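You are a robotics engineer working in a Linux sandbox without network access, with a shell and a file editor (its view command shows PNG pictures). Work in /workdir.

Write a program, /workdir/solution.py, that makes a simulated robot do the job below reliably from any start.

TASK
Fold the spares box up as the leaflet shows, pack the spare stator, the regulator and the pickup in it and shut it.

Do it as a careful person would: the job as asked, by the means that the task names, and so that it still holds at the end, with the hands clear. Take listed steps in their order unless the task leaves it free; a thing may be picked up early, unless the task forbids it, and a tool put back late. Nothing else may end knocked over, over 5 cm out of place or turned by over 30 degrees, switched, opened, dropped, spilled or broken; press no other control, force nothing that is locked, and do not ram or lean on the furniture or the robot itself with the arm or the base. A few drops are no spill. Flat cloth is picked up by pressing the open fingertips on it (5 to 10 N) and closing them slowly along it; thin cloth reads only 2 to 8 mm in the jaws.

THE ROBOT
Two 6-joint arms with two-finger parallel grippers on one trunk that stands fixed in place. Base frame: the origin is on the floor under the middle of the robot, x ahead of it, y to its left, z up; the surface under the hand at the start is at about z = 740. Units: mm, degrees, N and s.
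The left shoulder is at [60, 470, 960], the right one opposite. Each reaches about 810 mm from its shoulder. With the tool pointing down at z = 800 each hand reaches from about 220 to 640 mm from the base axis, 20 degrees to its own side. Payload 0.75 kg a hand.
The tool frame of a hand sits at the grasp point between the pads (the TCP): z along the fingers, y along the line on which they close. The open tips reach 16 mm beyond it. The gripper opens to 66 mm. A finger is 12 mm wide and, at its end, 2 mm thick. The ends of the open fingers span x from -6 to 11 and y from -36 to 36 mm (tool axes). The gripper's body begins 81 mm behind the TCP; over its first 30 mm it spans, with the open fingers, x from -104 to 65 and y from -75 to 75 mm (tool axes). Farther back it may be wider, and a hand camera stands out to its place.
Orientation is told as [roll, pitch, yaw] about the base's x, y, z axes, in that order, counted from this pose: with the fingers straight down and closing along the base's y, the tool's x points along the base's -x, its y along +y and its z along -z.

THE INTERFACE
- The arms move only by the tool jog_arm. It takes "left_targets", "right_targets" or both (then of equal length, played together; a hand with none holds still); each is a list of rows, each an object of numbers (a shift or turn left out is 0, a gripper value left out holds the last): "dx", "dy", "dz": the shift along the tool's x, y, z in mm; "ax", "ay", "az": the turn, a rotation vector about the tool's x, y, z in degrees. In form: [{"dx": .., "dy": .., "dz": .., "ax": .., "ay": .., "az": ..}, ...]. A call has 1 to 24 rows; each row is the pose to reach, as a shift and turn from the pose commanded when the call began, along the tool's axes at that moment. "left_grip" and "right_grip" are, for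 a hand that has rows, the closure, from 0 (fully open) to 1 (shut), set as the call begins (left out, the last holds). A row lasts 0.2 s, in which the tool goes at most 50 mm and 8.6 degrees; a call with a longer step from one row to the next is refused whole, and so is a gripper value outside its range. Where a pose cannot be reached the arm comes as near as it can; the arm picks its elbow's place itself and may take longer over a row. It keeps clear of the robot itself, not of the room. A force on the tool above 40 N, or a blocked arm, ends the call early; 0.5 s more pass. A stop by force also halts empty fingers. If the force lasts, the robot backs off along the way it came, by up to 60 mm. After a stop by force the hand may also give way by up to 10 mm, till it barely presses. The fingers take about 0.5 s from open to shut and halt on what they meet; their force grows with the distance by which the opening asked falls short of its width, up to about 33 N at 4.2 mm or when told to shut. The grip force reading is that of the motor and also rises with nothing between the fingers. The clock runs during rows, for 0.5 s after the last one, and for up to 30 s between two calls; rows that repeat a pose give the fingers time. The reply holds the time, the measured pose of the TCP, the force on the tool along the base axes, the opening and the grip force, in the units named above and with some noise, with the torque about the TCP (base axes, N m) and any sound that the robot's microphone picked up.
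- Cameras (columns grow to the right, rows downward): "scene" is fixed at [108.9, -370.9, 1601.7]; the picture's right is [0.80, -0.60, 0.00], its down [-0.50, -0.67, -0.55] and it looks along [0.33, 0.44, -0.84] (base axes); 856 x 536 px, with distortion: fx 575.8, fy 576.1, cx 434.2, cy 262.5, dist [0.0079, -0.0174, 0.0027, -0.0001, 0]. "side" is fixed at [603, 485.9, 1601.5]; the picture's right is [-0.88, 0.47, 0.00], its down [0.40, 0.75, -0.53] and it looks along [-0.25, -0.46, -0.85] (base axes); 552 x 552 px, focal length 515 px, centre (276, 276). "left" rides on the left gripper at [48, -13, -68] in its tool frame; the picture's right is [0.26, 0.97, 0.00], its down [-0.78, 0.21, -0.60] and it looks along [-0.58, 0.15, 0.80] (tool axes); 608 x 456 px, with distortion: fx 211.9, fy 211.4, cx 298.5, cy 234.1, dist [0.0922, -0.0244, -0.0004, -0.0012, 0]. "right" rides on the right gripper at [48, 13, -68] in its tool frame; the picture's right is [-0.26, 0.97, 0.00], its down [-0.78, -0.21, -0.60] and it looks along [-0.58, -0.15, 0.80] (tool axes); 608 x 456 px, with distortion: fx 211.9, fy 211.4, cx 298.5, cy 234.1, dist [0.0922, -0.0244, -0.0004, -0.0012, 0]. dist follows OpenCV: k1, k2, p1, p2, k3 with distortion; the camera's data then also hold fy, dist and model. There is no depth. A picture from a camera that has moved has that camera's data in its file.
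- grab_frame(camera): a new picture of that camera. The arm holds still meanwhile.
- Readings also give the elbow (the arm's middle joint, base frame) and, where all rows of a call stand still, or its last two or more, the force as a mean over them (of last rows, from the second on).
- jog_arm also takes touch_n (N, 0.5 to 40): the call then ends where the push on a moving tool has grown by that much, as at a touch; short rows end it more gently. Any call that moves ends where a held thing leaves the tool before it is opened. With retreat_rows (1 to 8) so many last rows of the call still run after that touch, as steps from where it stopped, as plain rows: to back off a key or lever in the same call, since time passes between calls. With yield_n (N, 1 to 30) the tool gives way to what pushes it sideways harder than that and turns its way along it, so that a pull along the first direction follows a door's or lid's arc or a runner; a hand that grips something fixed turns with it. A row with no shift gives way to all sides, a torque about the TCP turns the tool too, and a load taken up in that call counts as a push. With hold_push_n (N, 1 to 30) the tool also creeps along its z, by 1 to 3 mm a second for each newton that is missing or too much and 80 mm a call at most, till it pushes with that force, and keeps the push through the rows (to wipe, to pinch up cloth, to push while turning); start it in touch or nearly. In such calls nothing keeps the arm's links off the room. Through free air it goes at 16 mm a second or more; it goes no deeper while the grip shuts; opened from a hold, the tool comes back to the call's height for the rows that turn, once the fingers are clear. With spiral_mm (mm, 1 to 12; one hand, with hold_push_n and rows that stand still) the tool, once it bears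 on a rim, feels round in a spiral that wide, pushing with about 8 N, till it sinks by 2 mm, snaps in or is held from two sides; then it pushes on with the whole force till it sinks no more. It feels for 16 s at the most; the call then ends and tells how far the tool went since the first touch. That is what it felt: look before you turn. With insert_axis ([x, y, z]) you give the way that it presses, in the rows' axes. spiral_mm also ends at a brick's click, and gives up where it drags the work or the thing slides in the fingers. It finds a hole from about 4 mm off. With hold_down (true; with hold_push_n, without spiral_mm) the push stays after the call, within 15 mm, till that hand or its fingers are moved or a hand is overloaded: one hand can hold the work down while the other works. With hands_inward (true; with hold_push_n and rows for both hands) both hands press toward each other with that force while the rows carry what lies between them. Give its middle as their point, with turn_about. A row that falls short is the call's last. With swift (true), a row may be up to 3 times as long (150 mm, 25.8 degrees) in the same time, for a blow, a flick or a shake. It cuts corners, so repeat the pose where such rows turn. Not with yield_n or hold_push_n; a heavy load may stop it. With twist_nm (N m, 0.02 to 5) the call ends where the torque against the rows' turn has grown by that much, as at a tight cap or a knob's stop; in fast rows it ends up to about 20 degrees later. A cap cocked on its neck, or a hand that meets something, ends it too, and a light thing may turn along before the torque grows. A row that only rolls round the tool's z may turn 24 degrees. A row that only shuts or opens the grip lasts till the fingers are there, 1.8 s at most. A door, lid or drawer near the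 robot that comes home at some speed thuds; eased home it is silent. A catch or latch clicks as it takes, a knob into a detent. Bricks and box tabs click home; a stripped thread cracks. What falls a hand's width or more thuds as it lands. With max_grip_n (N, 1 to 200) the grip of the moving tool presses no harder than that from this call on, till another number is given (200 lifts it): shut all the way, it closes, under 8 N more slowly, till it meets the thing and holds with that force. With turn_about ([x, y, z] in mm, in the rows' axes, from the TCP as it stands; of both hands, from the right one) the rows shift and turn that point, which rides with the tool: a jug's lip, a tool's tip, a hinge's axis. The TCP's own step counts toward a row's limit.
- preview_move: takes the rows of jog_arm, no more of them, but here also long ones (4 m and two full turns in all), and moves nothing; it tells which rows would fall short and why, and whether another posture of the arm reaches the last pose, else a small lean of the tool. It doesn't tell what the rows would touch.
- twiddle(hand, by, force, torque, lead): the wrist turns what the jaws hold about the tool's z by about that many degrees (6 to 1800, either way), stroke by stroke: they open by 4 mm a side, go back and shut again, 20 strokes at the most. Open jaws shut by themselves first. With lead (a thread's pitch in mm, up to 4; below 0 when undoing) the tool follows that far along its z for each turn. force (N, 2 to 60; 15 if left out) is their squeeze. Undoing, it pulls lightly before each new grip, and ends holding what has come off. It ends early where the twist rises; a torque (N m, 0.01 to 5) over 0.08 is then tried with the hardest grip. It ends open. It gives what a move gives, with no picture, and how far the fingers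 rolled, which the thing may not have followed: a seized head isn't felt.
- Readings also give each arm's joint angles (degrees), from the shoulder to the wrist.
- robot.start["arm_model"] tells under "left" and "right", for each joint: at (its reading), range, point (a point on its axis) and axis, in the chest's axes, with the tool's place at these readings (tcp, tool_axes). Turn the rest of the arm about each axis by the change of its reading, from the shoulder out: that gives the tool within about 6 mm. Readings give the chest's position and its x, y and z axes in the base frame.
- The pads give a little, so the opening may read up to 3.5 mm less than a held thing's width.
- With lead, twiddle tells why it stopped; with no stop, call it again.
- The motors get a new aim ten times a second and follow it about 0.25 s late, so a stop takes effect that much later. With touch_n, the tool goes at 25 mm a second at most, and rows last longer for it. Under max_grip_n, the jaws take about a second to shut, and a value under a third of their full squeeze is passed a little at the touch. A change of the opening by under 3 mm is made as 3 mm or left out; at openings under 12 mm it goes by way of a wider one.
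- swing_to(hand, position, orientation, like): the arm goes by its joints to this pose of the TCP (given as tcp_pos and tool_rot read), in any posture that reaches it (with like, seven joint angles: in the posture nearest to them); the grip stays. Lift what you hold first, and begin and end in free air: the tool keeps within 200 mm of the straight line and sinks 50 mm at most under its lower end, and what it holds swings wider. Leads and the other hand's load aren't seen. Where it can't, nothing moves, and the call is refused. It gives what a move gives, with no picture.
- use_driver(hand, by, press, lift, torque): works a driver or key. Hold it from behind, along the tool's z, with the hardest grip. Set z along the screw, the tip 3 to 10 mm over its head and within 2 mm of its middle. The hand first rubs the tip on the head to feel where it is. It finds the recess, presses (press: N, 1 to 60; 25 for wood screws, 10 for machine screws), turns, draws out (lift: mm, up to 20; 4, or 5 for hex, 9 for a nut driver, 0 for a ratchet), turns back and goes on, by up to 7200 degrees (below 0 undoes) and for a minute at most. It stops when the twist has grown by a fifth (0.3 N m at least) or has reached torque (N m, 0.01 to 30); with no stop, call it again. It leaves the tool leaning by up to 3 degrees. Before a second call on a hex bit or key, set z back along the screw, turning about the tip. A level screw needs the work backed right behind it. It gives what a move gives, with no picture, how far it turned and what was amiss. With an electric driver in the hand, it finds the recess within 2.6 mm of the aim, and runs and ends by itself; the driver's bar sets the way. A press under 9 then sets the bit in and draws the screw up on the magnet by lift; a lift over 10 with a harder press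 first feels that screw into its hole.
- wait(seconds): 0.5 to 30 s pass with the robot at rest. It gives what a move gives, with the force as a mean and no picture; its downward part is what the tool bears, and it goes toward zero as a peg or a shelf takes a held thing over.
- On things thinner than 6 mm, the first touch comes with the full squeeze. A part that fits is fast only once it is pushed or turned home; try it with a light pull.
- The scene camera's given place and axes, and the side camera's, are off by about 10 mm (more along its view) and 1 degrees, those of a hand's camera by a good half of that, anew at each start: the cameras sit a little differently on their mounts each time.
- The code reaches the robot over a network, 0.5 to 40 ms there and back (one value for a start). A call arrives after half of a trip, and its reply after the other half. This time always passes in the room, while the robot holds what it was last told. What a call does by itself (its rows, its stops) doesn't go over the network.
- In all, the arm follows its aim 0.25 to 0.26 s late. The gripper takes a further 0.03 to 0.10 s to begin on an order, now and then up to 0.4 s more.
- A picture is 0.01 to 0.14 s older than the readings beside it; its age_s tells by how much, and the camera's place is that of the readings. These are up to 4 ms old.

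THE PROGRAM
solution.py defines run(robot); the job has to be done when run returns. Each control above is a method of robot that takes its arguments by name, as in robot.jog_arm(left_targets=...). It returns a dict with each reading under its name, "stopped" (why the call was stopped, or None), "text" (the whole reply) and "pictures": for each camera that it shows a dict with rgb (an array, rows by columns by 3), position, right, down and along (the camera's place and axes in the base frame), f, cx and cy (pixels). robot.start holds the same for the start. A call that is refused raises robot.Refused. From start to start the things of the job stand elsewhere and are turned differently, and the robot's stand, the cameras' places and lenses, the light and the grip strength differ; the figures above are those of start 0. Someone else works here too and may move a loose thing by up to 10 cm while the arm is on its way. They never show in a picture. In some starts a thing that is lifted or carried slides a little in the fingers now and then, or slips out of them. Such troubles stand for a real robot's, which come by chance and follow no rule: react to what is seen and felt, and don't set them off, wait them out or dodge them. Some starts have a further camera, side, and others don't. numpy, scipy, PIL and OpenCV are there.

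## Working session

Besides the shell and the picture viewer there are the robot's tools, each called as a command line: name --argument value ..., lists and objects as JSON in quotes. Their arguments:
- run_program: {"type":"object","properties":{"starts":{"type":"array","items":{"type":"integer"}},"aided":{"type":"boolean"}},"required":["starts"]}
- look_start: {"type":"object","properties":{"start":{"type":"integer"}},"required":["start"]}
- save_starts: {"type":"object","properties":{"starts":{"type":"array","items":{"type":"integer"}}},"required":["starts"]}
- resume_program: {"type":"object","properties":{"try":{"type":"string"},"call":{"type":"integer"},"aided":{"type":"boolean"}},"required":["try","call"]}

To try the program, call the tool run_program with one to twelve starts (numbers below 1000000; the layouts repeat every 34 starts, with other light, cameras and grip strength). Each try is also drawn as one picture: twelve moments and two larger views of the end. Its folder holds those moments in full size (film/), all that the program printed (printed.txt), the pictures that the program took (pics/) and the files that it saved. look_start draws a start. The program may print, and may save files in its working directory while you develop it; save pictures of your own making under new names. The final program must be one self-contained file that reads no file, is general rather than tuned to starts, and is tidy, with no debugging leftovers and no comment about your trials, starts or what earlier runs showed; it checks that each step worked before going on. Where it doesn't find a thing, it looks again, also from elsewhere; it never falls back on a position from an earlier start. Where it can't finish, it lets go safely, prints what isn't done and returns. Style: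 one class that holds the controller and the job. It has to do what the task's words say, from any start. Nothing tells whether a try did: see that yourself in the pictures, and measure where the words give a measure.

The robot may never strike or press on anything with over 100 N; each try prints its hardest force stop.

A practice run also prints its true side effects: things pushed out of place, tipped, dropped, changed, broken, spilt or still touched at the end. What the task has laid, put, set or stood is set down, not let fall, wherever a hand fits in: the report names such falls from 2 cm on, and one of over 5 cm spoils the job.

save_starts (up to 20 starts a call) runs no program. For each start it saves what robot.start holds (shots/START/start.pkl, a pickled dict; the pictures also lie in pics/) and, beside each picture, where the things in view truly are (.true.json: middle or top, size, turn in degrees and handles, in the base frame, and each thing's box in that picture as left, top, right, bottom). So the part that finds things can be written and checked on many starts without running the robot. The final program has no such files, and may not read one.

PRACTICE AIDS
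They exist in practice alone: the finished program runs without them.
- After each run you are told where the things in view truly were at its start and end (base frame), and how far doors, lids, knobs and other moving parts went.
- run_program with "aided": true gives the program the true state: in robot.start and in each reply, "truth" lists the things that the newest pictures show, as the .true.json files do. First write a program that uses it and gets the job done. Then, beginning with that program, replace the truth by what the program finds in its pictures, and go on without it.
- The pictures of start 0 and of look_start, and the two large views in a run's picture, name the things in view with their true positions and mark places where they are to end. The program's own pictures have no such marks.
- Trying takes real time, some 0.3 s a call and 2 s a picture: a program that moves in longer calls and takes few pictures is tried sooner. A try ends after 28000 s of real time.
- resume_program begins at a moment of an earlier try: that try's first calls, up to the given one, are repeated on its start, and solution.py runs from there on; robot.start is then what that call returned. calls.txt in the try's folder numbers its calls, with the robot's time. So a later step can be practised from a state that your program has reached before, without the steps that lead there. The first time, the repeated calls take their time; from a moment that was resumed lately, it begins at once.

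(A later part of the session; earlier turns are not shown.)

resume_program --try "026_start5" --call 325 --aided true

```text
start 5: the program ran to its end; ended at 447 s after 39 calls; force stops 0; side effects: kit box is still touched; kit box inner is still touched; picture: runs/027_start5/film.png
truly, at the start (base frame, mm): spares box middle [319.0, 71.0, 741.0], turned 8.0 degrees; spare stator middle [540.0, -284.0, 753.0], turned 108.0 degrees; spares box inside top [318.0, 73.0, 743.0], turned 8.0 degrees; regulator middle [420.0, -217.0, 751.0], turned -24.0 degrees; pickup middle [379.0, -342.0, 750.0], turned 74.0 degrees; spares box inner wall middle [340.0, -87.0, 741.0], turned to -0.0 degrees (shut 90.0, open 0.0); spares box front wall middle [332.0, -31.0, 741.0], turned to -0.0 degrees (shut 90.0, open 0.0); spares box wall top middle [336.0, -59.0, 741.0], turned to -0.0 degrees (shut 90.0, open 0.0); spares box left front ear middle [211.0, -47.0, 741.0], turned to -0.0 degrees (shut 90.0, open 0.0); spares box left side middle [198.0, 55.0, 741.0], turned to -0.0 degrees (shut 90.0, open 0.0); spares box back wall middle [305.0, 172.0, 741.0], turned to -0.0 degrees (shut 90.0, open 0.0); spares box right front ear middle [453.0, -15.0, 741.0], turned to -0.0 degrees (shut 90.0, open 0.0); spares box right side middle [440.0, 87.0, 741.0], turned to 0.0 degrees (shut 90.0, open 0.0); spares box left back ear middle [184.0, 156.0, 741.0], turned to 0.0 degrees (shut 90.0, open 0.0); spares box right back ear middle [426.0, 188.0, 741.0], turned to 0.0 degrees (shut 90.0, open 0.0); spares box lid middle [292.0, 268.0, 741.0], turned to 0.0 degrees (shut 90.0, open 0.0)
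truly, at the end (base frame, mm): spares box middle [364.0, 33.0, 741.0], turned -1.0 degrees; spare stator middle [540.0, -284.0, 753.0], turned 108.0 degrees; spares box inside top [364.0, 35.0, 743.0], turned -1.0 degrees; regulator middle [420.0, -217.0, 751.0], turned -24.0 degrees; pickup middle [379.0, -342.0, 750.0], turned 74.0 degrees; spares box inner wall middle [363.0, -24.0, 816.0], turned to 2.3 degrees (shut 90.0, open 0.0); spares box wall top middle [363.0, -43.0, 795.0], turned to 41.9 degrees (shut 90.0, open 0.0); spares box back wall middle [366.0, 136.0, 742.0], turned to 0.2 degrees (shut 90.0, open 0.0); spares box front wall middle [363.0, -44.0, 767.0], turned to 87.9 degrees (shut 90.0, open 0.0); spares box right back ear middle [445.0, 105.0, 776.0], turned to 89.1 degrees (shut 90.0, open 0.0); spares box left back ear middle [288.0, 108.0, 775.0], turned to 89.2 degrees (shut 90.0, open 0.0); spares box left front ear middle [285.0, -34.0, 775.0], turned to 97.9 degrees (shut 90.0, open 0.0); spares box right front ear middle [442.0, -37.0, 776.0], turned to 98.8 degrees (shut 90.0, open 0.0); spares box right side middle [470.0, 31.0, 765.0], turned to 68.4 degrees (shut 90.0, open 0.0); spares box left side middle [259.0, 35.0, 766.0], turned to 70.5 degrees (shut 90.0, open 0.0); spares box lid middle [368.0, 233.0, 742.0], turned to -0.3 degrees (shut 90.0, open 0.0)
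truly, parts that move: spares box inner wall turns from 90 (shut) to 0 (open) degrees: -0 at the start, -1.6 to 12.9 on the way, 2.3 at the end; spares box front wall turns from 90 (shut) to 0 (open) degrees: -0 at the start, -0 to 102.2 on the way, 87.9 at the end; spares box wall top turns from 90 (shut) to 0 (open) degrees: -0 at the start, -0 to 68.1 on the way, 41.9 at the end; spares box left front ear turns from 90 (shut) to 0 (open) degrees: -0 at the start, -0 to 148.1 on the way, 97.9 at the end; spares box left side turns from 90 (shut) to 0 (open) degrees: -0 at the start, -0 to 76.3 on the way, 70.5 at the end; spares box back wall turns from 90 (shut) to 0 (open) degrees: -0 at the start, -0 to 0.2 on the way, 0.2 at the end; spares box right front ear turns from 90 (shut) to 0 (open) degrees: -0 at the start, -0 to 148.2 on the way, 98.8 at the end; spares box right side turns from 90 (shut) to 0 (open) degrees: 0 at the start, 0 to 76.2 on the way, 68.4 at the end
330 behind right tip [  -0.8 -175.    19.8] miss [ 0.8 -0.7 -1.5] F [-1.9 -8.5  4.5] w 0.0
H 331 shut up right tip [ -4.3 -76.5  83.2] miss [ 4.3 -2.5 -1.2] F [-1.6 -4.7  2.1] w 0.0
T 332  box [363.0, 31.0, 741.0] -1.0 0 side-=70 side+=66 front ear-=86 front ear+=86 back ear-=89 back ear+=89 front=82 top=16 inner=6 wing-=1?
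H 333 up right tip [ -2.6 -75.3  84.7] miss [ 2.6 -3.9 -2.6] F [ 0.6 -0.6  2. ] w 39.8
T 335  box [363.0, 31.0, 741.0] -1.0 0 side-=70 side+=66 front ear-=87 front ear+=87 back ear-=89 back ear+=89 front=84 top=14 inner=4 wing-=1?
H 336 32 right tip [ -5.8 -55.4  80.8] miss [ 5.9 -3.4 -2.1] F [-2.3 -5.   4.1] w 40.0
T 338  box [363.0, 31.0, 741.0] -1.0 0 side-=70 side+=66 front ear-=109 front ear+=106 back ear-=89 back ear+=89 front=96 top=17 inner=6 wing-=1?
H 339 64 right tip [ -5.6 -41.6  70.2] miss [ 5.5 -5.7 -3.8] F [-1.6 -3.4  8.4] w 41.0
T 341  box [363.0, 31.0, 741.0] -1.0 0 side-=67 side+=66 front ear-=123 front ear+=121 back ear-=89 back ear+=89 front=100 top=36 inner=12 wing-=1?
H 342 96 right tip [ -5.6 -35.4  61.4] miss [  5.2  -9.  -11.2] F [-2.3  2.6 17.2] w 41.8
T 344  box [363.0, 31.0, 741.0] -1.0 0 side-=70 side+=70 front ear-=137 front ear+=137 back ear-=89 back ear+=89 front=102 top=50 inner=13 wing-=1?
H 345 128 right tip [ -5.7 -35.3  58.6] miss [  4.9 -15.7 -23.4] F [-4.4  2.6 27. ] w 42.9
T 347  box [363.0, 31.0, 741.0] -1.0 0 side-=72 side+=72 front ear-=141 front ear+=141 back ear-=89 back ear+=89 front=102 top=53 inner=13 wing-=1?
H 348 30 right tip [ -4.1 -50.5  53. ] miss [  4.1 -12.5 -29.1] F [-11.1 -14.3  27. ] w 31.8
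T 350  box [364.0, 32.0, 741.0] -1.0 0 side-=74 side+=74 front ear-=145 front ear+=145 back ear-=89 back ear+=89 front=101 top=59 inner=12 wing-=1?
H 351 20 right tip [ -3.9 -46.7  56.1] miss [  3.8 -21.3 -32.2] F [-6.3 -4.8 24.1] w 22.9
T 353  box [364.0, 32.0, 741.0] -1.0 0 side-=75 side+=75 front ear-=146 front ear+=146 back ear-=89 back ear+=89 front=101 top=63 inner=8 wing-=1?
H 354 0 right tip [ -2.9 -46.8  56.3] miss [  2.8 -26.2 -32.4] F [-1.4  2.8 21. ] w 0.0
T 356  box [364.0, 32.0, 741.0] -1.0 0 side-=75 side+=75 front ear-=145 front ear+=145 back ear-=89 back ear+=89 front=98 top=68 inner=5 wing-=1?
T 359  box [364.0, 33.0, 741.0] -1.0 0 side-=76 side+=76 front ear-=148 front ear+=148 back ear-=89 back ear+=89 front=100 top=68 inner=4 wing-=1?
L 364 542 0.65 [367.2  30.9  -1.9] [364.0, 33.0] -1.0 front=88/87.9 top=37/41.9 inner=8/2.3 side+=68/68.4 side-=72/70.5
CK front 364 446.9
```

```bash
cd /workdir && head -c -1900 $(ls -d runs/*|tail -1)/printed.txt | cut -c1-240
```

```text
H 330 behind right tip [  -0.8 -175.    19.8] miss [ 0.8 -0.7 -1.5] F [-1.9 -8.5  4.5] w 0.0
H 331 shut up right tip [ -4.3 -76.5  83.2] miss [ 4.3 -2.5 -1.2] F [-1.6 -4.7  2.1] w 0.0
T 332  box [363.0, 31.0, 741.0] -1.0 0 side-=70 side+=66 front ear-=86 front ear+=86 back ear-=89 back ear+=89 front=82 top=16 inner=6 wing-=1?
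H 333 up right tip [ -2.6 -75.3  84.7] miss [ 2.6 -3.9 -2.6] F [ 0.6 -0.6  2. ] w 39.8
T 335  box [363.0, 31.0, 741.0] -1.0 0 side-=70 side+=66 front ear-=87 front ear+=87 back ear-=89 back ear+=89 front=84 top=14 inner=4 wing-=1?
H 336 32 right tip [ -5.8 -55.4  80.8] miss
```

```bash
cd /workdir && ls && wc -l dev/* && cat dev/a_head.py dev/b_motion.py
```

```text
blank.png
build.py
calfit.pkl
dev
job.py
leaf.png
m.png
m2.png
mont.py
pics
runs
sheet.py
sheet0.png
sheet12.png
sheet24.png
shots
solution.py
start0
t1.py
t10.py
t11.py
t12.py
t13.py
t14.py
t15.py
t2.py
t3.py
t4.py
t5.py
t6.py
t7.py
t8.py
t9.py
util.py
  141 dev/a_head.py
  196 dev/b_motion.py
  322 dev/c_vision.py
  216 dev/d_fold.py
   23 dev/e1.py
   26 dev/e2.py
   18 dev/e3.py
   16 dev/e4.py
   20 dev/e5.py
   24 dev/e6.py
   19 dev/e7.py
    7 dev/e8.py
   20 dev/e9.py
   29 dev/exp_cal.py
   94 dev/x_dev.py
 1171 total
"""Folds the spares box from its flat blank, packs the three spares and shuts it.

Units are mm, degrees and N. The box frame has its origin on the table under the middle of the
floor, u across the blank, v along it toward the lid, and z up.
"""
import cv2
import numpy as np
from scipy.ndimage import map_coordinates
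from scipy.spatial.transform import Rotation


class SparesBoxJob:
    HANDS = ("left", "right")
    TABLE = 740.0
    CARD = 3.0
    TIP = 16.0
    DOWN = np.diag([-1.0, 1.0, -1.0])
    JOINTS = [0, 1, 3, 4, 5, 6]

    # Panels of the blank: parent, a point on the crease, the crease's axis, convex outline.
    PANELS = {
        "floor": (None, None, None, [(-96.5, -76.6), (96.5, -76.6), (96.5, 76.8), (-96.5, 76.8)]),
        "front": ("floor", (0, -76.6), (-1, 0), [(-96, -127.5), (96, -127.5), (96, -76.6), (-96, -76.6)]),
        "top": ("front", (0, -127.5), (-1, 0), [(-93, -134.4), (93, -134.4), (93, -127.5), (-93, -127.5)]),
        "inner": ("top", (0, -134.4), (-1, 0), [(-91, -183.2), (91, -183.2), (93, -134.4), (-93, -134.4)]),
        "back": ("floor", (0, 76.8), (1, 0), [(-96, 76.8), (96, 76.8), (96, 127.7), (-96, 127.7)]),
        "lid": ("back", (0, 127.7), (1, 0), [(-91.8, 127.7), (91.8, 127.7), (91.8, 271.1), (-91.8, 271.1)]),
        "flap": ("lid", (0, 271.1), (1, 0), [(-87, 271.1), (87, 271.1), (76, 313.3), (-76, 313.3)]),
    }
    for s, mark in ((1, "+"), (-1, "-")):
        for name, parent, point, axis, outline in (
                ("side", "floor", (96.5, 0), (0, -s), [(96.5, -73.2), (147.7, -73.2), (147.7, 73.2), (96.5, 73.2)]),
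                ("front ear", "side" + mark, (0, -73.2), (-1, 0),
                 [(99.5, -132), (136, -132), (145.6, -113), (145.6, -73.2), (99.5, -73.2)]),
                ("back ear", "side" + mark, (0, 73.2), (1, 0),
                 [(99.5, 73.2), (145.6, 73.2), (145.6, 113), (136, 132), (99.5, 132)]),
                ("wing", "lid", (91.8, 0), (0, -s),
                 [(91.8, 135), (103, 139), (114, 148), (125, 163), (135, 181), (135, 248.5), (91.8, 264.5)])):
            PANELS[name + mark] = (parent, (s * point[0], point[1]), axis, (np.array(outline) * (s, 1))[::s])
    del s, mark, name, parent, point, axis, outline
    CREASES = list(PANELS)[1:]

    class Unfinished(Exception):
        """A step that could not be done."""

    class Setback(Exception):
        """A try at a step that went wrong."""

    def __init__(self, robot):
        self.robot = robot
        self.reading = dict(robot.start)
        self.arm = robot.start["arm_model"]
        self.links = {h: self.measure_links(h) for h in self.HANDS}
        self.mount = {h: self.camera_mount(h, robot.start["pictures"][h]) for h in self.HANDS}
        self.fixed_cameras = [c for c in robot.start["pictures"] if c not in self.HANDS]
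        self.setup_model()
        self.setup_motion()

    # ------------------------------------------------------------------ geometry

    @staticmethod
    def turn(vector):
        """Rotation matrix of a rotation vector in degrees."""
        x, y, z = np.radians(np.asarray(vector, float))
        return cv2.Rodrigues(np.array([x, y, z]))[0]

    @staticmethod
    def turn_of(matrix):
        return Rotation.from_matrix(matrix).as_rotvec(degrees=True)

    @classmethod
    def tool(cls, yaw, tilt=0.0, toward=0.0):
        """Tool axes: fingers down, turned by yaw, then tilted so that they point toward an azimuth."""
        a = np.radians(toward)
        return cls.turn([tilt * np.sin(a), -tilt * np.cos(a), 0]) @ cls.turn([0, 0, yaw]) @ cls.DOWN

    def forward(self, hand, q):
        """TCP, tool axes, joint axes and joint places for the six joint angles q."""
        model = self.arm[hand]
        rot, shift, axes, points = np.eye(3), np.array([0.0, 0.0, 960.0]), [], []
        for angle, j in zip(q, self.JOINTS):
            axis, point = np.array(model["axis"][j]), np.array(model["point"][j])
            axes.append(rot @ axis)
            points.append(rot @ point + shift)
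            step = self.turn(axis / np.linalg.norm(axis) * (angle - model["at"][j]))
            shift = shift + rot @ (point - step @ point)
            rot = rot @ step
        return rot @ model["tcp"] + shift, rot @ np.array(model["tool_axes"]).T, np.array(axes), np.array(points)

    def jacobian(self, hand, q):
        p, R, axes, points = self.forward(hand, q)
        return p, R, np.vstack([np.radians(np.cross(axes, p - points).T), axes.T])

    def measure_links(self, hand):
        """The shoulder's place, the links' lengths and the arm's axes with all joints at zero."""
        tcp, axes, joint_axes, points = self.forward(hand, np.zeros(6))
        upper, fore = points[2] - points[1], points[4] - points[2]
        return {"shoulder": points[1], "upper": np.linalg.norm(upper), "fore": np.linalg.norm(fore),
                "hand": np.linalg.norm(tcp - points[4]), "axes": axes,
                "signs": np.round(joint_axes[np.arange(6), [2, 1, 1, 2, 1, 2]]),
                "lean": np.degrees([np.arctan2(upper[0], upper[2]), np.arctan2(fore[0], fore[2])]),
                "limits": np.array(self.arm[hand]["range"])[self.JOINTS]}

    def inverse(self, hand, pose, near=None):
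        """Joint angles for a pose, and the room in degrees that the tightest joint has left."""
        links = self.links[hand]
        wrist = pose[0] - links["hand"] * pose[1][:, 2] - links["shoulder"]
        a, b, span = links["upper"], links["fore"], np.linalg.norm(wrist)
        reach = min(span, a + b - 0.01)
        azimuth = np.degrees(np.arctan2(wrist[1], wrist[0]))
        upper = np.degrees(np.arccos(wrist[2] / span) - np.arccos((a * a + reach * reach - b * b) / (2 * a * reach)))
        bend = np.degrees(np.arccos((reach * reach - a * a - b * b) / (2 * a * b)))
        shoulder, pitch = upper - links["lean"][0], upper + bend - links["lean"][1]
        rest = (self.turn([0, 0, azimuth]) @ self.turn([0, pitch, 0])).T @ pose[1] @ links["axes"].T
        flex = np.degrees(np.arccos(np.clip(rest[2, 2], -1, 1)))
        roll, spin = np.degrees([np.arctan2(rest[1, 2], rest[0, 2]), np.arctan2(rest[2, 1], -rest[2, 0])])
        options = [(np.array([azimuth, shoulder, pitch - shoulder, roll + flip, flex * (1 - flip / 90), spin + flip])
                    * links["signs"] + 180) % 360 - 180 for flip in (0, 180)]
        if near is None:
            q = min(options, key=lambda q: abs(q[3]) + 100 * (q[4] < 0))
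        else:
            q = min((near + (q - near + 180) % 360 - 180 for q in options), key=lambda q: np.abs(q - near).sum())
        return q, min(np.min(q - links["limits"][:, 0]), np.min(links["limits"][:, 1] - q), (a + b - 8 - span) / 2)

    def joints(self, hand):
        return np.array(self.reading[hand + "_joint angles"])[self.JOINTS]

    def read_pose(self, hand):
        rot = Rotation.from_euler("xyz", self.reading[hand + "_tool_rot"], degrees=True).as_matrix()
        return np.array(self.reading[hand + "_tcp_pos"], float), rot @ self.DOWN

    def corrected(self, hand, pose, q, offsets):
        """The pose to which the joints' offsets carry a pose that is read at the angles q."""
        p0, R0 = self.forward(hand, q)[:2]
        p1, R1 = self.forward(hand, q + offsets)[:2]
        return pose[0] + p1 - p0, R1 @ R0.T @ pose[1]

    def pose(self, hand):
        """Where the TCP truly is."""
        return self.corrected(hand, self.read_pose(hand), self.joints(hand), self.state[self.slot[hand]][:6])

    # ------------------------------------------------------------------ motion

    STIFFNESS = np.radians([60.0, 200.0, 190.0, 15.0, 60.0, 10.0])  # N m a degree

    def setup_motion(self):
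        """Each joint trails its command by a sag, and by a play against the way that it last went."""
        self.command = {h: self.read_pose(h) for h in self.HANDS}
        self.aim = {h: self.joints(h) for h in self.HANDS}
        self.way = {h: np.zeros(6) for h in self.HANDS}
        self.push = {h: np.zeros(3) for h in self.HANDS}
        self.trail = {h: np.zeros((6, 2)) for h in self.HANDS}
        self.trail_cov = {h: np.tile(np.diag([0.3, 0.1]) ** 2, (6, 1, 1)) for h in self.HANDS}

    def between(self, a, b, share):
        return a[0] + share * (b[0] - a[0]), self.turn(share * self.turn_of(b[1] @ a[1].T)) @ a[1]

    def gap(self, a, b):
        """Shift and turn from pose a to pose b."""
        return np.r_[b[0] - a[0], self.turn_of(b[1] @ a[1].T)]

    def note(self, reply):
        self.reading.update(reply)
        return reply

    def offsets(self, hand):
        return self.state[self.slot[hand][:6]]

    def aimed(self, hand):
        """The true pose at which the hand was last aimed."""
        return self.forward(hand, self.aim[hand] + self.offsets(hand))[:2]

    def lead(self, hand, q, way, push):
        """By how much the command has to lie ahead of the angles q to get there and push."""
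        p, _, J = self.jacobian(hand, q)
        out = np.linalg.norm((p - self.links[hand]["shoulder"])[:2]) / 500
        sag = np.array([0, 0.25 - 0.6 * out ** 2, 0, 0, 0, 0]) + self.trail[hand][:, 0]
        play = np.array([0.35, 0.3 + 0.5 * out ** 2, 0.42, 0.1, 0.12, 0.3]) + self.trail[hand][:, 1]
        return sag + np.maximum(play, 0) * way + np.degrees(J[:3].T) @ push / 1000 / self.STIFFNESS

    def send(self, rows, **options):
        """Plays rows of poses, as the readings would show them."""
        targets = {}
        for hand, poses in rows.items():
            p0, R0 = self.command[hand]
            steps = [np.r_[R0.T @ (p - p0), self.turn_of(R0.T @ R)].tolist() for p, R in poses]
            targets[hand + "_targets"] = [dict(zip(("dx", "dy", "dz", "ax", "ay", "az"), s)) for s in steps]
        reply = self.note(self.robot.jog_arm(**targets, **options))
        done = not reply["stopped"] and "short" not in reply["text"]
        for hand, poses in rows.items():
            self.command[hand] = poses[-1] if done else self.read_pose(hand)
            if not done:
                self.aim[hand], self.way[hand], self.push[hand] = self.joints(hand), np.zeros(6), np.zeros(3)
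                self.trail_cov[hand][:, 0, 0] += 0.5
        if not done:
            raise self.Setback(reply["stopped"] or "a pose was out of reach")

    def drive(self, courses, push=None, free=False, rest=0, **options):
        """Leads the joints through rows of angles. With free, what they miss by is taken as friction."""
        rows = {}
        for hand, course in courses.items():
            force = np.asarray((push or {}).get(hand, np.zeros(3)), float)
            forces = force if force.ndim == 2 else [force] * len(course)
            rows[hand] = []
            for q, force in zip(course, forces):
                step = q - self.aim[hand]
                self.way[hand] = np.clip(self.way[hand] + step / 0.04, -1, 1)
                self.trail_cov[hand][:, 0, 0] += 0.001 * np.abs(step[:3]).sum()
                self.aim[hand], self.push[hand] = q, force
                rows[hand].append(self.forward(hand, q + self.lead(hand, q, self.way[hand], force))[:2])
        rows = self.subdivide({h: self.command[h] for h in rows}, rows, 49, 8.4)
        rows = {hand: poses + poses[-1:] * rest for hand, poses in rows.items()}
        for first in range(0, len(next(iter(rows.values()))), 24):
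            self.send({hand: poses[first:first + 24] for hand, poses in rows.items()}, **options)
        for hand in courses if free else ():
            for j, miss in enumerate(self.joint_miss(hand)):
                H, P = np.array([1, self.way[hand][j]]), self.trail_cov[hand][j] + np.diag([0.06, 0.02]) ** 2
                gain = P @ H / (H @ P @ H + 0.05 ** 2)
                self.trail[hand][j] = np.clip(self.trail[hand][j] + gain * miss, (-2, -0.4), (2, 0.4))
                self.trail_cov[hand][j] = P - np.outer(gain, H @ P)

    def joint_miss(self, hand):
        return self.aim[hand] - self.joints(hand)

    def subdivide(self, starts, paths, step, turn):
        """Cuts paths of equal length into rows of at most step mm and turn degrees."""
        rows = {hand: [] for hand in paths}
        for k in range(len(next(iter(paths.values())))):
            ends = {h: (path[k - 1] if k else starts[h], path[k]) for h, path in paths.items()}
            gaps = [self.gap(*pair) for pair in ends.values()]
            count = max(max(np.linalg.norm(g[:3]) / step, np.linalg.norm(g[3:]) / turn, 0.1) for g in gaps)
            count = int(np.ceil(count))
            for hand, pair in ends.items():
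                rows[hand] += [self.between(*pair, (i + 1) / count) for i in range(count)]
        return rows

    def solve(self, hand, pose, near=None):
        q, room = self.inverse(hand, pose, near)
        if room < 0:
            raise self.Setback(f"the {hand} arm can't reach {np.round(pose[0])}")
        return q

    def move(self, paths, step=8.0, **options):
        """Moves hands along straight lines through true poses, step mm a row."""
        courses = {}
        for hand, poses in self.subdivide({h: self.aimed(h) for h in paths}, paths, step, 5).items():
            q, courses[hand] = self.aim[hand] + self.offsets(hand), []
            for pose in poses:
                q = self.solve(hand, pose, q)
                courses[hand].append(q - self.offsets(hand))
        self.drive(courses, **options)

    def travel(self, targets, **options):
        """Moves hands through free air by their joints, easing in at the end."""
        ends = {h: self.solve(h, pose) - self.offsets(h) for h, pose in targets.items()}
        count = int(max(np.max(np.abs(ends[h] - self.aim[h]) / (3, 3, 4, 7, 6, 7.5)) for h in ends)) + 1
        shares = np.r_[np.arange(1, count), count - 0.4, count - 0.1, count] / count
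        courses = {h: [self.aim[h] + s * (q - self.aim[h]) for s in shares] for h, q in ends.items()}
        self.drive(courses, free=True, **options)

    def rise(self, hand, height):
        """Lifts a hand straight up till its fingertips are that far over the table."""
        p, R = self.pose(hand)
        lift = self.TABLE + height - p[2] - self.TIP * R[2, 2]
        if lift > 5:
            self.move({hand: [(p + (0, 0, 5), R), (p + (0, 0, lift), R)]}, step=25)

    def park(self, hand, R=None):
        """Takes a hand out of the other's way, and there turns it about to suit the tool axes R."""
        self.rise(hand, 90)
        spot = np.array([350.0, 300.0 if hand == "left" else -300.0, self.TABLE + 190])
        for axes in (self.aimed(hand)[1], R):
            if axes is not None:
                self.travel({hand: (spot, self.tool(np.degrees(np.arctan2(-axes[0, 1], axes[1, 1]))))})

    def approach(self, hand, pose, height=90):
        """Brings a hand to a pose from straight above."""
        lift = max(0, self.TABLE + height - pose[0][2] - self.TIP * pose[1][2, 2])
        above = pose[0] + (0, 0, lift), pose[1]
        if np.linalg.norm(self.gap(self.aimed(hand), above)[3:]) > 100:
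            self.park(hand, pose[1])
        self.rise(hand, height)
        self.travel({hand: above})
        if lift:
            self.move({hand: [pose]}, step=20, free=True)

    def miss(self, hand):
        """From where the fingertips are to where they were aimed."""
        (p0, R0), (p1, R1) = self.pose(hand), self.aimed(hand)
        return p1 - p0 + self.TIP * (R1[:, 2] - R0[:, 2])

    def effort(self, hand):
        """The force with which the hand pushes, from how far its joints are held off their aim."""
        give = np.degrees(self.jacobian(hand, self.aim[hand])[2][:3].T) / 1000 / self.STIFFNESS[:, None]
        return self.push[hand] + np.linalg.lstsq(give, self.joint_miss(hand), rcond=None)[0]

    def settle(self, *hands, within=1.0):
        """Corrects the command until hands in free air are where they were aimed."""
        for _ in range(6):
            hands = [h for h in hands if np.linalg.norm(self.miss(h)) > within]
            if not hands:
                return True
            for hand in hands:
                miss = self.joint_miss(hand)
                self.way[hand] = np.where(np.abs(miss) > (0.07, 0.07, 0.1, 0.3, 0.2, 0.6), np.sign(miss), self.way[hand])
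            self.drive({h: [self.aim[h]] for h in hands}, free=True)
        return False

    def synchronise(self, hand):
        """Tells the arm its pose in absolute terms, so that its command is exactly known."""
        p, R = self.read_pose(hand)
        orientation = Rotation.from_matrix(R @ self.DOWN).as_euler("xyz", degrees=True)
        self.note(self.robot.swing_to(hand=hand, position=p.tolist(), orientation=orientation.tolist(),
                                      like=list(self.reading[hand + "_joint angles"])))
        self.command[hand], self.aim[hand] = (p, R), self.joints(hand)

    def grip(self, hand, width, **options):
        closure = {hand + "_grip": float(np.clip(1 - width / 66.0, 0, 1))}
        self.send({hand: [self.command[hand]]}, **closure, **options)

    def level_frame(self):
        return self.box_frame()[0], self.turn([0, 0, self.state[self.slot["box"][5]]])

    def at(self, point, R, side=0.0):
        """The TCP pose that puts the fingertip at y = side on a point, both given in the box frame."""
        origin, axes = self.level_frame()
        return origin + axes @ (np.asarray(point, float) - R @ (3, side, self.TIP)), axes @ R

    def tip(self, hand, side=0.0):
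        """Where the fingertip at y = side is in the box frame."""
        (p, R), (origin, axes) = self.pose(hand), self.level_frame()
        return axes.T @ (p + R @ (3, side, self.TIP) - origin)

    def force(self, vector):
        """A force given in the box frame, along the base's axes."""
        return np.asarray(vector, float) @ self.level_frame()[1].T
```

```bash
cd /workdir && cat dev/c_vision.py
```

```text
    # ------------------------------------------------------------------ model and pictures

    def setup_model(self):
        """The estimated state: each arm's and camera's errors, the box's pose and its creases."""
        spreads = {h: [1.2, 1.2, 1.2, 2.5, 2.5, 2.5, 6, 6, 6, 0.5, 0.5, 0.5] for h in self.HANDS}
        spreads.update({c: [12, 12, 12, 0.9, 0.9, 0.9] for c in self.fixed_cameras})
        spreads["box"] = [30, 30, 0.05, 0.02, 0.02, 8]
        spreads["creases"] = [0.05] * len(self.CREASES)
        ends = np.cumsum([len(s) for s in spreads.values()])
        self.slot = {k: np.arange(e - len(s), e) for (k, s), e in zip(spreads.items(), ends)}
        self.slot.update(zip(self.CREASES, self.slot["creases"]))
        self.state = np.zeros(ends[-1])
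        self.cov = np.diag(np.concatenate(list(spreads.values())) ** 2)
        self.state[self.slot["box"][2]] = self.TABLE
        self.faces, marks = {}, []
        for index, (name, panel) in enumerate(self.PANELS.items()):
            corners = np.array(panel[3], float)
            faces = [(0, 0, 1, self.CARD), (0, 0, -1, 0)]
            for a, b in zip(corners, np.roll(corners, -1, 0)):
                length = np.linalg.norm(b - a)
                t = (b - a) / length
                faces.append((t[1], -t[0], 0, t[1] * a[0] - t[0] * a[1]))
                if length > 9:
                    for s in np.linspace(3, length - 3, max(2, int(length / 5))):
                        marks += [(index, *(a + t * s), z, *t, 0) for z in (0, self.CARD)]
            self.faces[name] = np.array(faces, float)
        self.marks = np.array(marks)

    def box_frame(self, state=None):
        box = (self.state if state is None else state)[self.slot["box"]]
        return box[:3].copy(), self.turn([0, 0, box[5]]) @ self.turn([box[3], box[4], 0])

    def panel_frames(self, state=None):
        """For each panel the shift and turn from the flat blank's coordinates to the base frame."""
        state = self.state if state is None else state
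        frames = {"floor": self.box_frame(state)}
        for name in self.CREASES:
            parent, point, axis, _ = self.PANELS[name]
            p, R = frames[parent]
            fold = self.turn(np.r_[axis, 0] * state[self.slot[name]])
            point = np.r_[point, self.CARD / 2]
            frames[name] = p + R @ (point - fold @ point), R @ fold
        return frames

    def place_marks(self, marks, state):
        frames = list(self.panel_frames(state).values())
        index = marks[:, 0].astype(int)
        p, R = np.array([f[0] for f in frames])[index], np.array([f[1] for f in frames])[index]
        return p + np.einsum("nij,nj->ni", R, marks[:, 1:4]), np.einsum("nij,nj->ni", R, marks[:, 4:7])

    def camera_mount(self, hand, picture):
        R = self.read_pose(hand)[1]
        axes = np.array([picture["right"], picture["down"], picture["along"]]).T
        return np.array([47.5, -12.7 if hand == "left" else 12.7, -68.0]), R.T @ axes

    def prepare(self, camera, picture):
        """Adds to a picture the arm's posture and the channels in which the card stands out."""
        view = dict(picture, camera=camera)
        view["axes"] = np.array([picture["right"], picture["down"], picture["along"]], float).T
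        if camera in self.HANDS:
            view["q"] = self.joints(camera)
        rgb = cv2.GaussianBlur(picture["rgb"].astype(np.float32), (0, 0), 0.7)
        light, spread = rgb.mean(2), np.ptp(rgb, axis=2) / (rgb.mean(2) + 1)
        pale = (spread < 0.25) & (light < 250)
        white = np.median(rgb[pale & (light >= np.percentile(light[pale], 80))], axis=0)
        view["colour"] = rgb = rgb / np.maximum(white, 0.8 * np.percentile(light, 98) * white / white.mean())
        view["light"] = rgb.mean(2)
        view["warm"] = warm = (rgb[..., 0] - rgb[..., 2]) / (rgb.sum(2) + 0.12)
        view["kind"] = np.select([(warm > 0.08) & (view["light"] > 0.1), warm < -0.1,
                                  (np.abs(warm) < 0.06) & (view["light"] > 0.42)], [1, -1, 0], 2).astype(np.int8)
        return view

    def grab(self, camera):
        return self.prepare(camera, self.robot.grab_frame(camera=camera)["pictures"][camera])

    def camera_pose(self, view, state=None, jitter=np.zeros(6)):
        """Where the camera of a view truly was."""
        errors = (self.state if state is None else state)[self.slot[view["camera"]]]
        if view["camera"] not in self.HANDS:
            return view["position"] + errors[:3], self.turn(errors[3:]) @ view["axes"]
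        shift, axes = self.mount[view["camera"]]
        R = view["axes"] @ axes.T
        p, R = self.corrected(view["camera"], (view["position"] - R @ shift, R), view["q"], errors[:6])
        R = self.turn(jitter[3:]) @ R
        return p + jitter[:3] + R @ (shift + errors[6:9]), R @ self.turn(errors[9:]) @ axes

    @staticmethod
    def project(view, eye, points):
        c = (points - eye[0]) @ eye[1]
        depth = np.maximum(c[..., 2], 1e-3)
        x, y = c[..., 0] / depth, c[..., 1] / depth
        k1, k2, p1, p2, k3 = view.get("dist", np.zeros(5))
        r = np.minimum(x * x + y * y, 3.5)
        g = 1 + r * (k1 + r * (k2 + r * k3))
        return np.stack([view["f"] * (x * g + 2 * p1 * x * y + p2 * (r + 2 * x * x)) + view["cx"] - 0.5,
                         view.get("fy", view["f"]) * (y * g + p1 * (r + 2 * y * y) + 2 * p2 * x * y)
                         + view["cy"] - 0.5], -1)

    @staticmethod
    def rays(view, eye, pixels):
        K = np.array([[view["f"], 0, view["cx"] - 0.5], [0, view.get("fy", view["f"]), view["cy"] - 0.5], [0, 0, 1]])
        flat = cv2.undistortPoints(np.asarray(pixels, float).reshape(-1, 1, 2), K,
                                   np.asarray(view.get("dist", np.zeros(5)), float))[:, 0]
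        return np.c_[flat, np.ones(len(flat))] @ eye[1].T

    @staticmethod
    def sample(image, pixels, outside=0.0):
        return map_coordinates(image, [pixels[..., 1], pixels[..., 0]], order=1, cval=outside)

    def cast(self, frames, origin, rays):
        """What each ray meets first: 1 for plain card, -1 for its blue outside, 0 for nothing; and how far off."""
        label, nearest = np.zeros(len(rays)), np.full(len(rays), np.inf)
        for name, (p, R) in frames.items():
            faces = self.faces[name]
            normals = faces[:, :3] @ R.T
            slope = rays @ normals.T + 1e-12
            t = (faces[:, 3] - normals @ (origin - p)) / slope
            entry = np.where(slope < 0, t, -np.inf)
            near = entry.max(1)
            hit = (near < np.where(slope > 0, t, np.inf).min(1)) & (near > 0) & (near < nearest)
            nearest[hit] = near[hit]
            label[hit] = np.where(entry[hit].argmax(1) == 1, -1, 1)
        return label, nearest

    def find_edges(self, view, state, jitter, reach):
        """Matches the model's visible colour edges to the picture, searching up to reach mm to both sides."""
        eye = self.camera_pose(view, state, jitter)
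        points, tangents = self.place_marks(self.marks, state)
        pixel = self.project(view, eye, points)
        depth = (points - eye[0]) @ eye[1][:, 2]
        along = self.project(view, eye, points + tangents) - pixel
        size = np.linalg.norm(along, axis=1) + 1e-9
        keep = (depth > 25) & np.all((pixel > 4) & (pixel < np.array(view["warm"].shape[::-1]) - 5), 1)
        keep &= size * depth / view["f"] > 0.15
        index = np.flatnonzero(keep)
        pixel, depth = pixel[index], depth[index]
        normal = along[index, ::-1] * (1, -1) / size[index, None]
        if not len(index):
            return index, pixel, normal, depth, 0
        probes = pixel[:, None] + normal[:, None] * np.array([-3, -0.3, 0.3, 3])[:, None]
        label, far = self.cast(self.panel_frames(state), eye[0], self.rays(view, eye, probes))
        label, far = label.reshape(-1, 4), far.reshape(-1, 4)
        keep = (label[:, 0] == label[:, 1]) & (label[:, 2] == label[:, 3]) & (label[:, 1] != label[:, 2])
        keep &= far[:, 1:3].min(1) > depth - 4
        index, pixel, normal, depth, label = index[keep], pixel[keep], normal[keep], depth[keep], label[keep]
        if not len(index):
            return index, pixel, normal, depth, 0
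        limit = np.clip(reach * view["f"] / depth, 2.5, 45)[:, None]
        steps = np.arange(-np.ceil(limit.max()) - 3, np.ceil(limit.max()) + 3.1, 0.5)
        line = pixel[:, None] + normal[:, None] * steps[:, None]
        warm, light = self.sample(view["warm"], line), self.sample(view["light"], line)
        plausible = {1: (warm > 0.07) & (light > 0.1), 0: (np.abs(warm) < 0.08) & (light > 0.42), -1: warm < -0.09}
        before, after = (sum((label[:, k] == key)[:, None] & mask for key, mask in plausible.items()) for k in (1, 2))
        rise = (warm[:, 8:-4] + warm[:, 10:-2] - warm[:, 2:-10] - warm[:, 4:-8]) / 2
        steps = steps[6:-6]
        score = rise * np.sign(label[:, 2] - label[:, 1])[:, None]
        gated = score * before[:, :-12] * after[:, 12:] * (np.abs(steps) <= limit) * (1 - 0.4 * np.abs(steps) / limit)
        best = gated.argmax(1)
        peak = score[np.arange(len(best)), best][:, None]
        weight = np.clip(score - 0.6 * peak, 0, None) * (np.abs(np.arange(len(steps)) - best[:, None]) < 6)
        shift = (weight * steps).sum(1) / (weight.sum(1) + 1e-9)
        found = gated.max(1) > 0.025
        open_to_view = (light[:, len(light[0]) // 2 - 6] > 0.25) | (light[:, len(light[0]) // 2 + 6] > 0.25) | found
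        return (index[found], (pixel + normal * shift[:, None])[found], normal[found], depth[found],
                int(open_to_view.sum()))

    def fit(self, views, reaches=(12, 8, 5, 3, 2, 1.5), guess=None):
        """Refines the state on the views. Returns it with its covariance and the edges that agree."""
        n = len(self.state)
        jitters = np.tile([0.7, 0.7, 0.7, 0.25, 0.25, 0.25], len(views))
        prior = np.zeros((n + len(jitters),) * 2)
        prior[:n, :n] = np.linalg.inv(self.cov)
        prior[n:, n:] = np.diag(jitters ** -2.0)
        mean = np.r_[self.state, 0 * jitters]
        x = np.r_[self.state if guess is None else guess, 0 * jitters]
        for reach in reaches:
            terms = []
            for k, view in enumerate(views):
                own = np.arange(n + 6 * k, n + 6 * k + 6)
                index, target, normal, depth, seen = self.find_edges(view, x[:n], x[own], reach)
                terms.append((view, own, self.marks[index], target, normal, depth, seen))
            agree = np.zeros(len(self.PANELS))
            for repeat in range(2):
                info, pull = prior.copy(), prior @ (mean - x)
                for view, own, marks, target, normal, depth, _ in terms:
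                    if len(marks) < 6:
                        continue
                    eye, points = self.camera_pose(view, x[:n], x[own]), self.place_marks(marks, x[:n])[0]
                    miss = np.sum((self.project(view, eye, points) - target) * normal, 1)
                    J = np.zeros((len(miss), len(x)))
                    for j in np.r_[self.slot[view["camera"]], own, self.slot["box"], self.slot["creases"]]:
                        y = x.copy()
                        y[j] += 0.05
                        if self.slot["box"][0] <= j < n:
                            moved = self.project(view, eye, self.place_marks(marks, y[:n])[0])
                        else:
                            moved = self.project(view, self.camera_pose(view, y[:n], y[own]), points)
                        J[:, j] = (np.sum((moved - target) * normal, 1) - miss) / 0.05
                    pixels_per_mm = view["f"] / depth
                    scale = np.maximum(0.7, 0.3 * reach * pixels_per_mm)
                    weight = 1 / (1 + (miss / scale) ** 2) ** 2 / (1.0 + pixels_per_mm ** 2)
                    info += J.T @ (J * weight[:, None])
                    pull -= J.T @ (weight * miss)
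                    if repeat:
                        np.add.at(agree, marks[np.abs(miss) < np.maximum(1, pixels_per_mm), 0].astype(int), 1)
                x = x + np.linalg.solve(info, pull)
        return {"state": x[:n], "cov": np.linalg.inv(info)[:n, :n], "agree": dict(zip(self.PANELS, agree)),
                "count": agree.sum(), "share": agree.sum() / max(1, sum(t[-1] for t in terms))}

    def scan(self, views, states):
        """For each of some states, the area in square centimetres over which the views show its colours."""
        poses = [self.panel_frames(state) for state in states]
        moving = [n for n in self.PANELS if any(not np.allclose(f[n][1], poses[0][n][1])
                                                or not np.allclose(f[n][0], poses[0][n][0]) for f in poses)]
        corners = np.array([f[n][0] + f[n][1] @ (*c, 1.5) for f in poses for n in moving for c in self.PANELS[n][3]])
        scores = np.zeros(len(states))
        for view in views:
            eye = self.camera_pose(view)
            ahead = corners[(corners - eye[0]) @ eye[1][:, 2] > 20]
            if len(ahead) < 3:
                continue
            pixels, size = self.project(view, eye, ahead), np.array(view["kind"].shape[::-1]) - 1
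            low, high = np.clip(pixels.min(0), 0, size).astype(int), np.clip(pixels.max(0), 0, size).astype(int)
            step = int(np.sqrt(np.prod(high - low) / 2500)) + 1
            grid = np.mgrid[low[0]:high[0]:step, low[1]:high[1]:step].reshape(2, -1).T
            kind = view["kind"][grid[:, 1], grid[:, 0]]
            grid, kind = grid[kind != 2], kind[kind != 2]
            if len(grid) < 20:
                continue
            rays = self.rays(view, eye, grid)
            behind, limit = self.cast({n: f for n, f in poses[0].items() if n not in moving}, eye[0], rays)
            area = (step * np.median((ahead - eye[0]) @ eye[1][:, 2]) / view["f"] / 10) ** 2
            for k, frames in enumerate(poses):
                label, far = self.cast({n: frames[n] for n in moving}, eye[0], rays)
                scores[k] += area * np.sum(np.where(far < limit, label, behind) == kind)
        return scores

    def varied(self, slots, values):
        """Copies of the state with other values in some slots."""
        states = np.tile(self.state, (len(values), 1))
        states[:, np.atleast_1d(slots)] = np.reshape(values, (len(values), -1))
        return states

    def accept(self, result):
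        self.state, self.cov = result["state"], result["cov"]

    def loosen(self, slots, spreads):
        """Forgets what was known about some of the state, down to the given spreads."""
        slots = np.atleast_1d(slots)
        self.cov[slots, :] = self.cov[:, slots] = 0
        self.cov[slots, slots] = np.square(spreads)

    def table_map(self, view, xs, ys, height=0.0):
        """Pixels of a grid of points over the table."""
        points = np.stack(np.broadcast_arrays(xs[None], ys[:, None], self.TABLE + height), -1)
        return self.project(view, self.camera_pose(view), points)

    def search_blank(self, views):
        """Finds the flat blank anywhere on the table by its outline."""
        xs, ys = np.arange(-200, 1000, 5.0), np.arange(-750, 900, 5.0)
        votes = np.zeros((len(ys), len(xs)), np.float32)
        for view in views:
            pixels = self.table_map(view, xs, ys)
            warm, light = self.sample(view["warm"], pixels), self.sample(view["light"], pixels)
            votes += 1.0 * ((warm > 0.1) & (light > 0.2)) - 1.0 * ((warm < 0.06) & (light > 0.5))
        best = (-np.inf,)
        for yaw in np.arange(-180, 180, 3.0):
            shape = np.zeros((151, 151), np.uint8)
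            for panel in self.PANELS.values():
                corners = np.array(panel[3]) @ self.turn([0, 0, yaw])[:2, :2].T / 5 + 75
                cv2.fillConvexPoly(shape, np.round(corners * 16).astype(np.int32), 1, shift=4)
            template = 2.0 * shape - cv2.dilate(shape, np.ones((11, 11), np.uint8))
            _, score, _, (i, j) = cv2.minMaxLoc(cv2.matchTemplate(votes, template.astype(np.float32), cv2.TM_CCORR))
            best = max(best, (score, xs[i + 75], ys[j + 75], yaw))
        self.state[self.slot["box"][[0, 1, 5]]] = best[1:]
        self.loosen(self.slot["box"][[0, 1, 5]], [30, 30, 8])

    def fingertip_pixels(self, view):
        """The corners of the two open fingertips nearest to the camera, in its picture."""
        hand = view["camera"]
        dark = cv2.morphologyEx((view["light"] < 0.3).astype(np.uint8), cv2.MORPH_OPEN, np.ones((2, 2), np.uint8))
        labels = cv2.connectedComponents(dark)[1]
        found = []
        for side in (-1, 1):
            tip, behind = self.project(view, self.mount[hand], np.array([[6, 33 * side, 16.0], [6, 46 * side, -12]]))
            x, y = behind.astype(int)
            patch = labels[y - 10:y + 25, x - 15:x + 15]
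            if not patch.any():
                return None
            pixels = np.argwhere(labels == np.bincount(patch[patch > 0]).argmax())[:, ::-1]
            pixels = pixels[np.linalg.norm(pixels - tip, axis=1) < 70]
            if len(pixels) < 100:
                return None
            outward = (tip - behind) / np.linalg.norm(tip - behind) + (0, -0.9)
            found.append(pixels[np.argsort(pixels @ outward)[-2:]].mean(0))
        return np.array(found)

    def calibrate_mount(self, view):
        """Sets the camera's place on the hand from the open fingertips that it shows."""
        hand, pixels = view["camera"], self.fingertip_pixels(view)
        if pixels is None:
            return False
        half = self.reading[hand + "_width"] / 2 + 1
        tips = np.array([[7.5, -half, self.TIP], [7.5, half, self.TIP]])
        slots, (shift, axes) = self.slot[hand][6:], self.mount[hand]

        def predict(errors):
            return self.project(view, (shift + errors[:3], self.turn(errors[3:]) @ axes), tips).ravel()

        state = self.state
        for _ in range(4):
            J = np.zeros((4, len(state)))
            J[:, slots] = np.array([predict(state[slots] + d) - predict(state[slots]) for d in np.eye(6) * 0.1]).T * 10
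            miss = pixels.ravel() - predict(state[slots]) + J @ (state - self.state)
            spread = J @ self.cov @ J.T + np.eye(4)
            gain = self.cov @ J.T @ np.linalg.inv(spread)
            state = self.state + gain @ miss
        if miss @ np.linalg.solve(spread, miss) > 30:
            return False
        self.state, self.cov = state, self.cov - gain @ J @ self.cov
        return True
```

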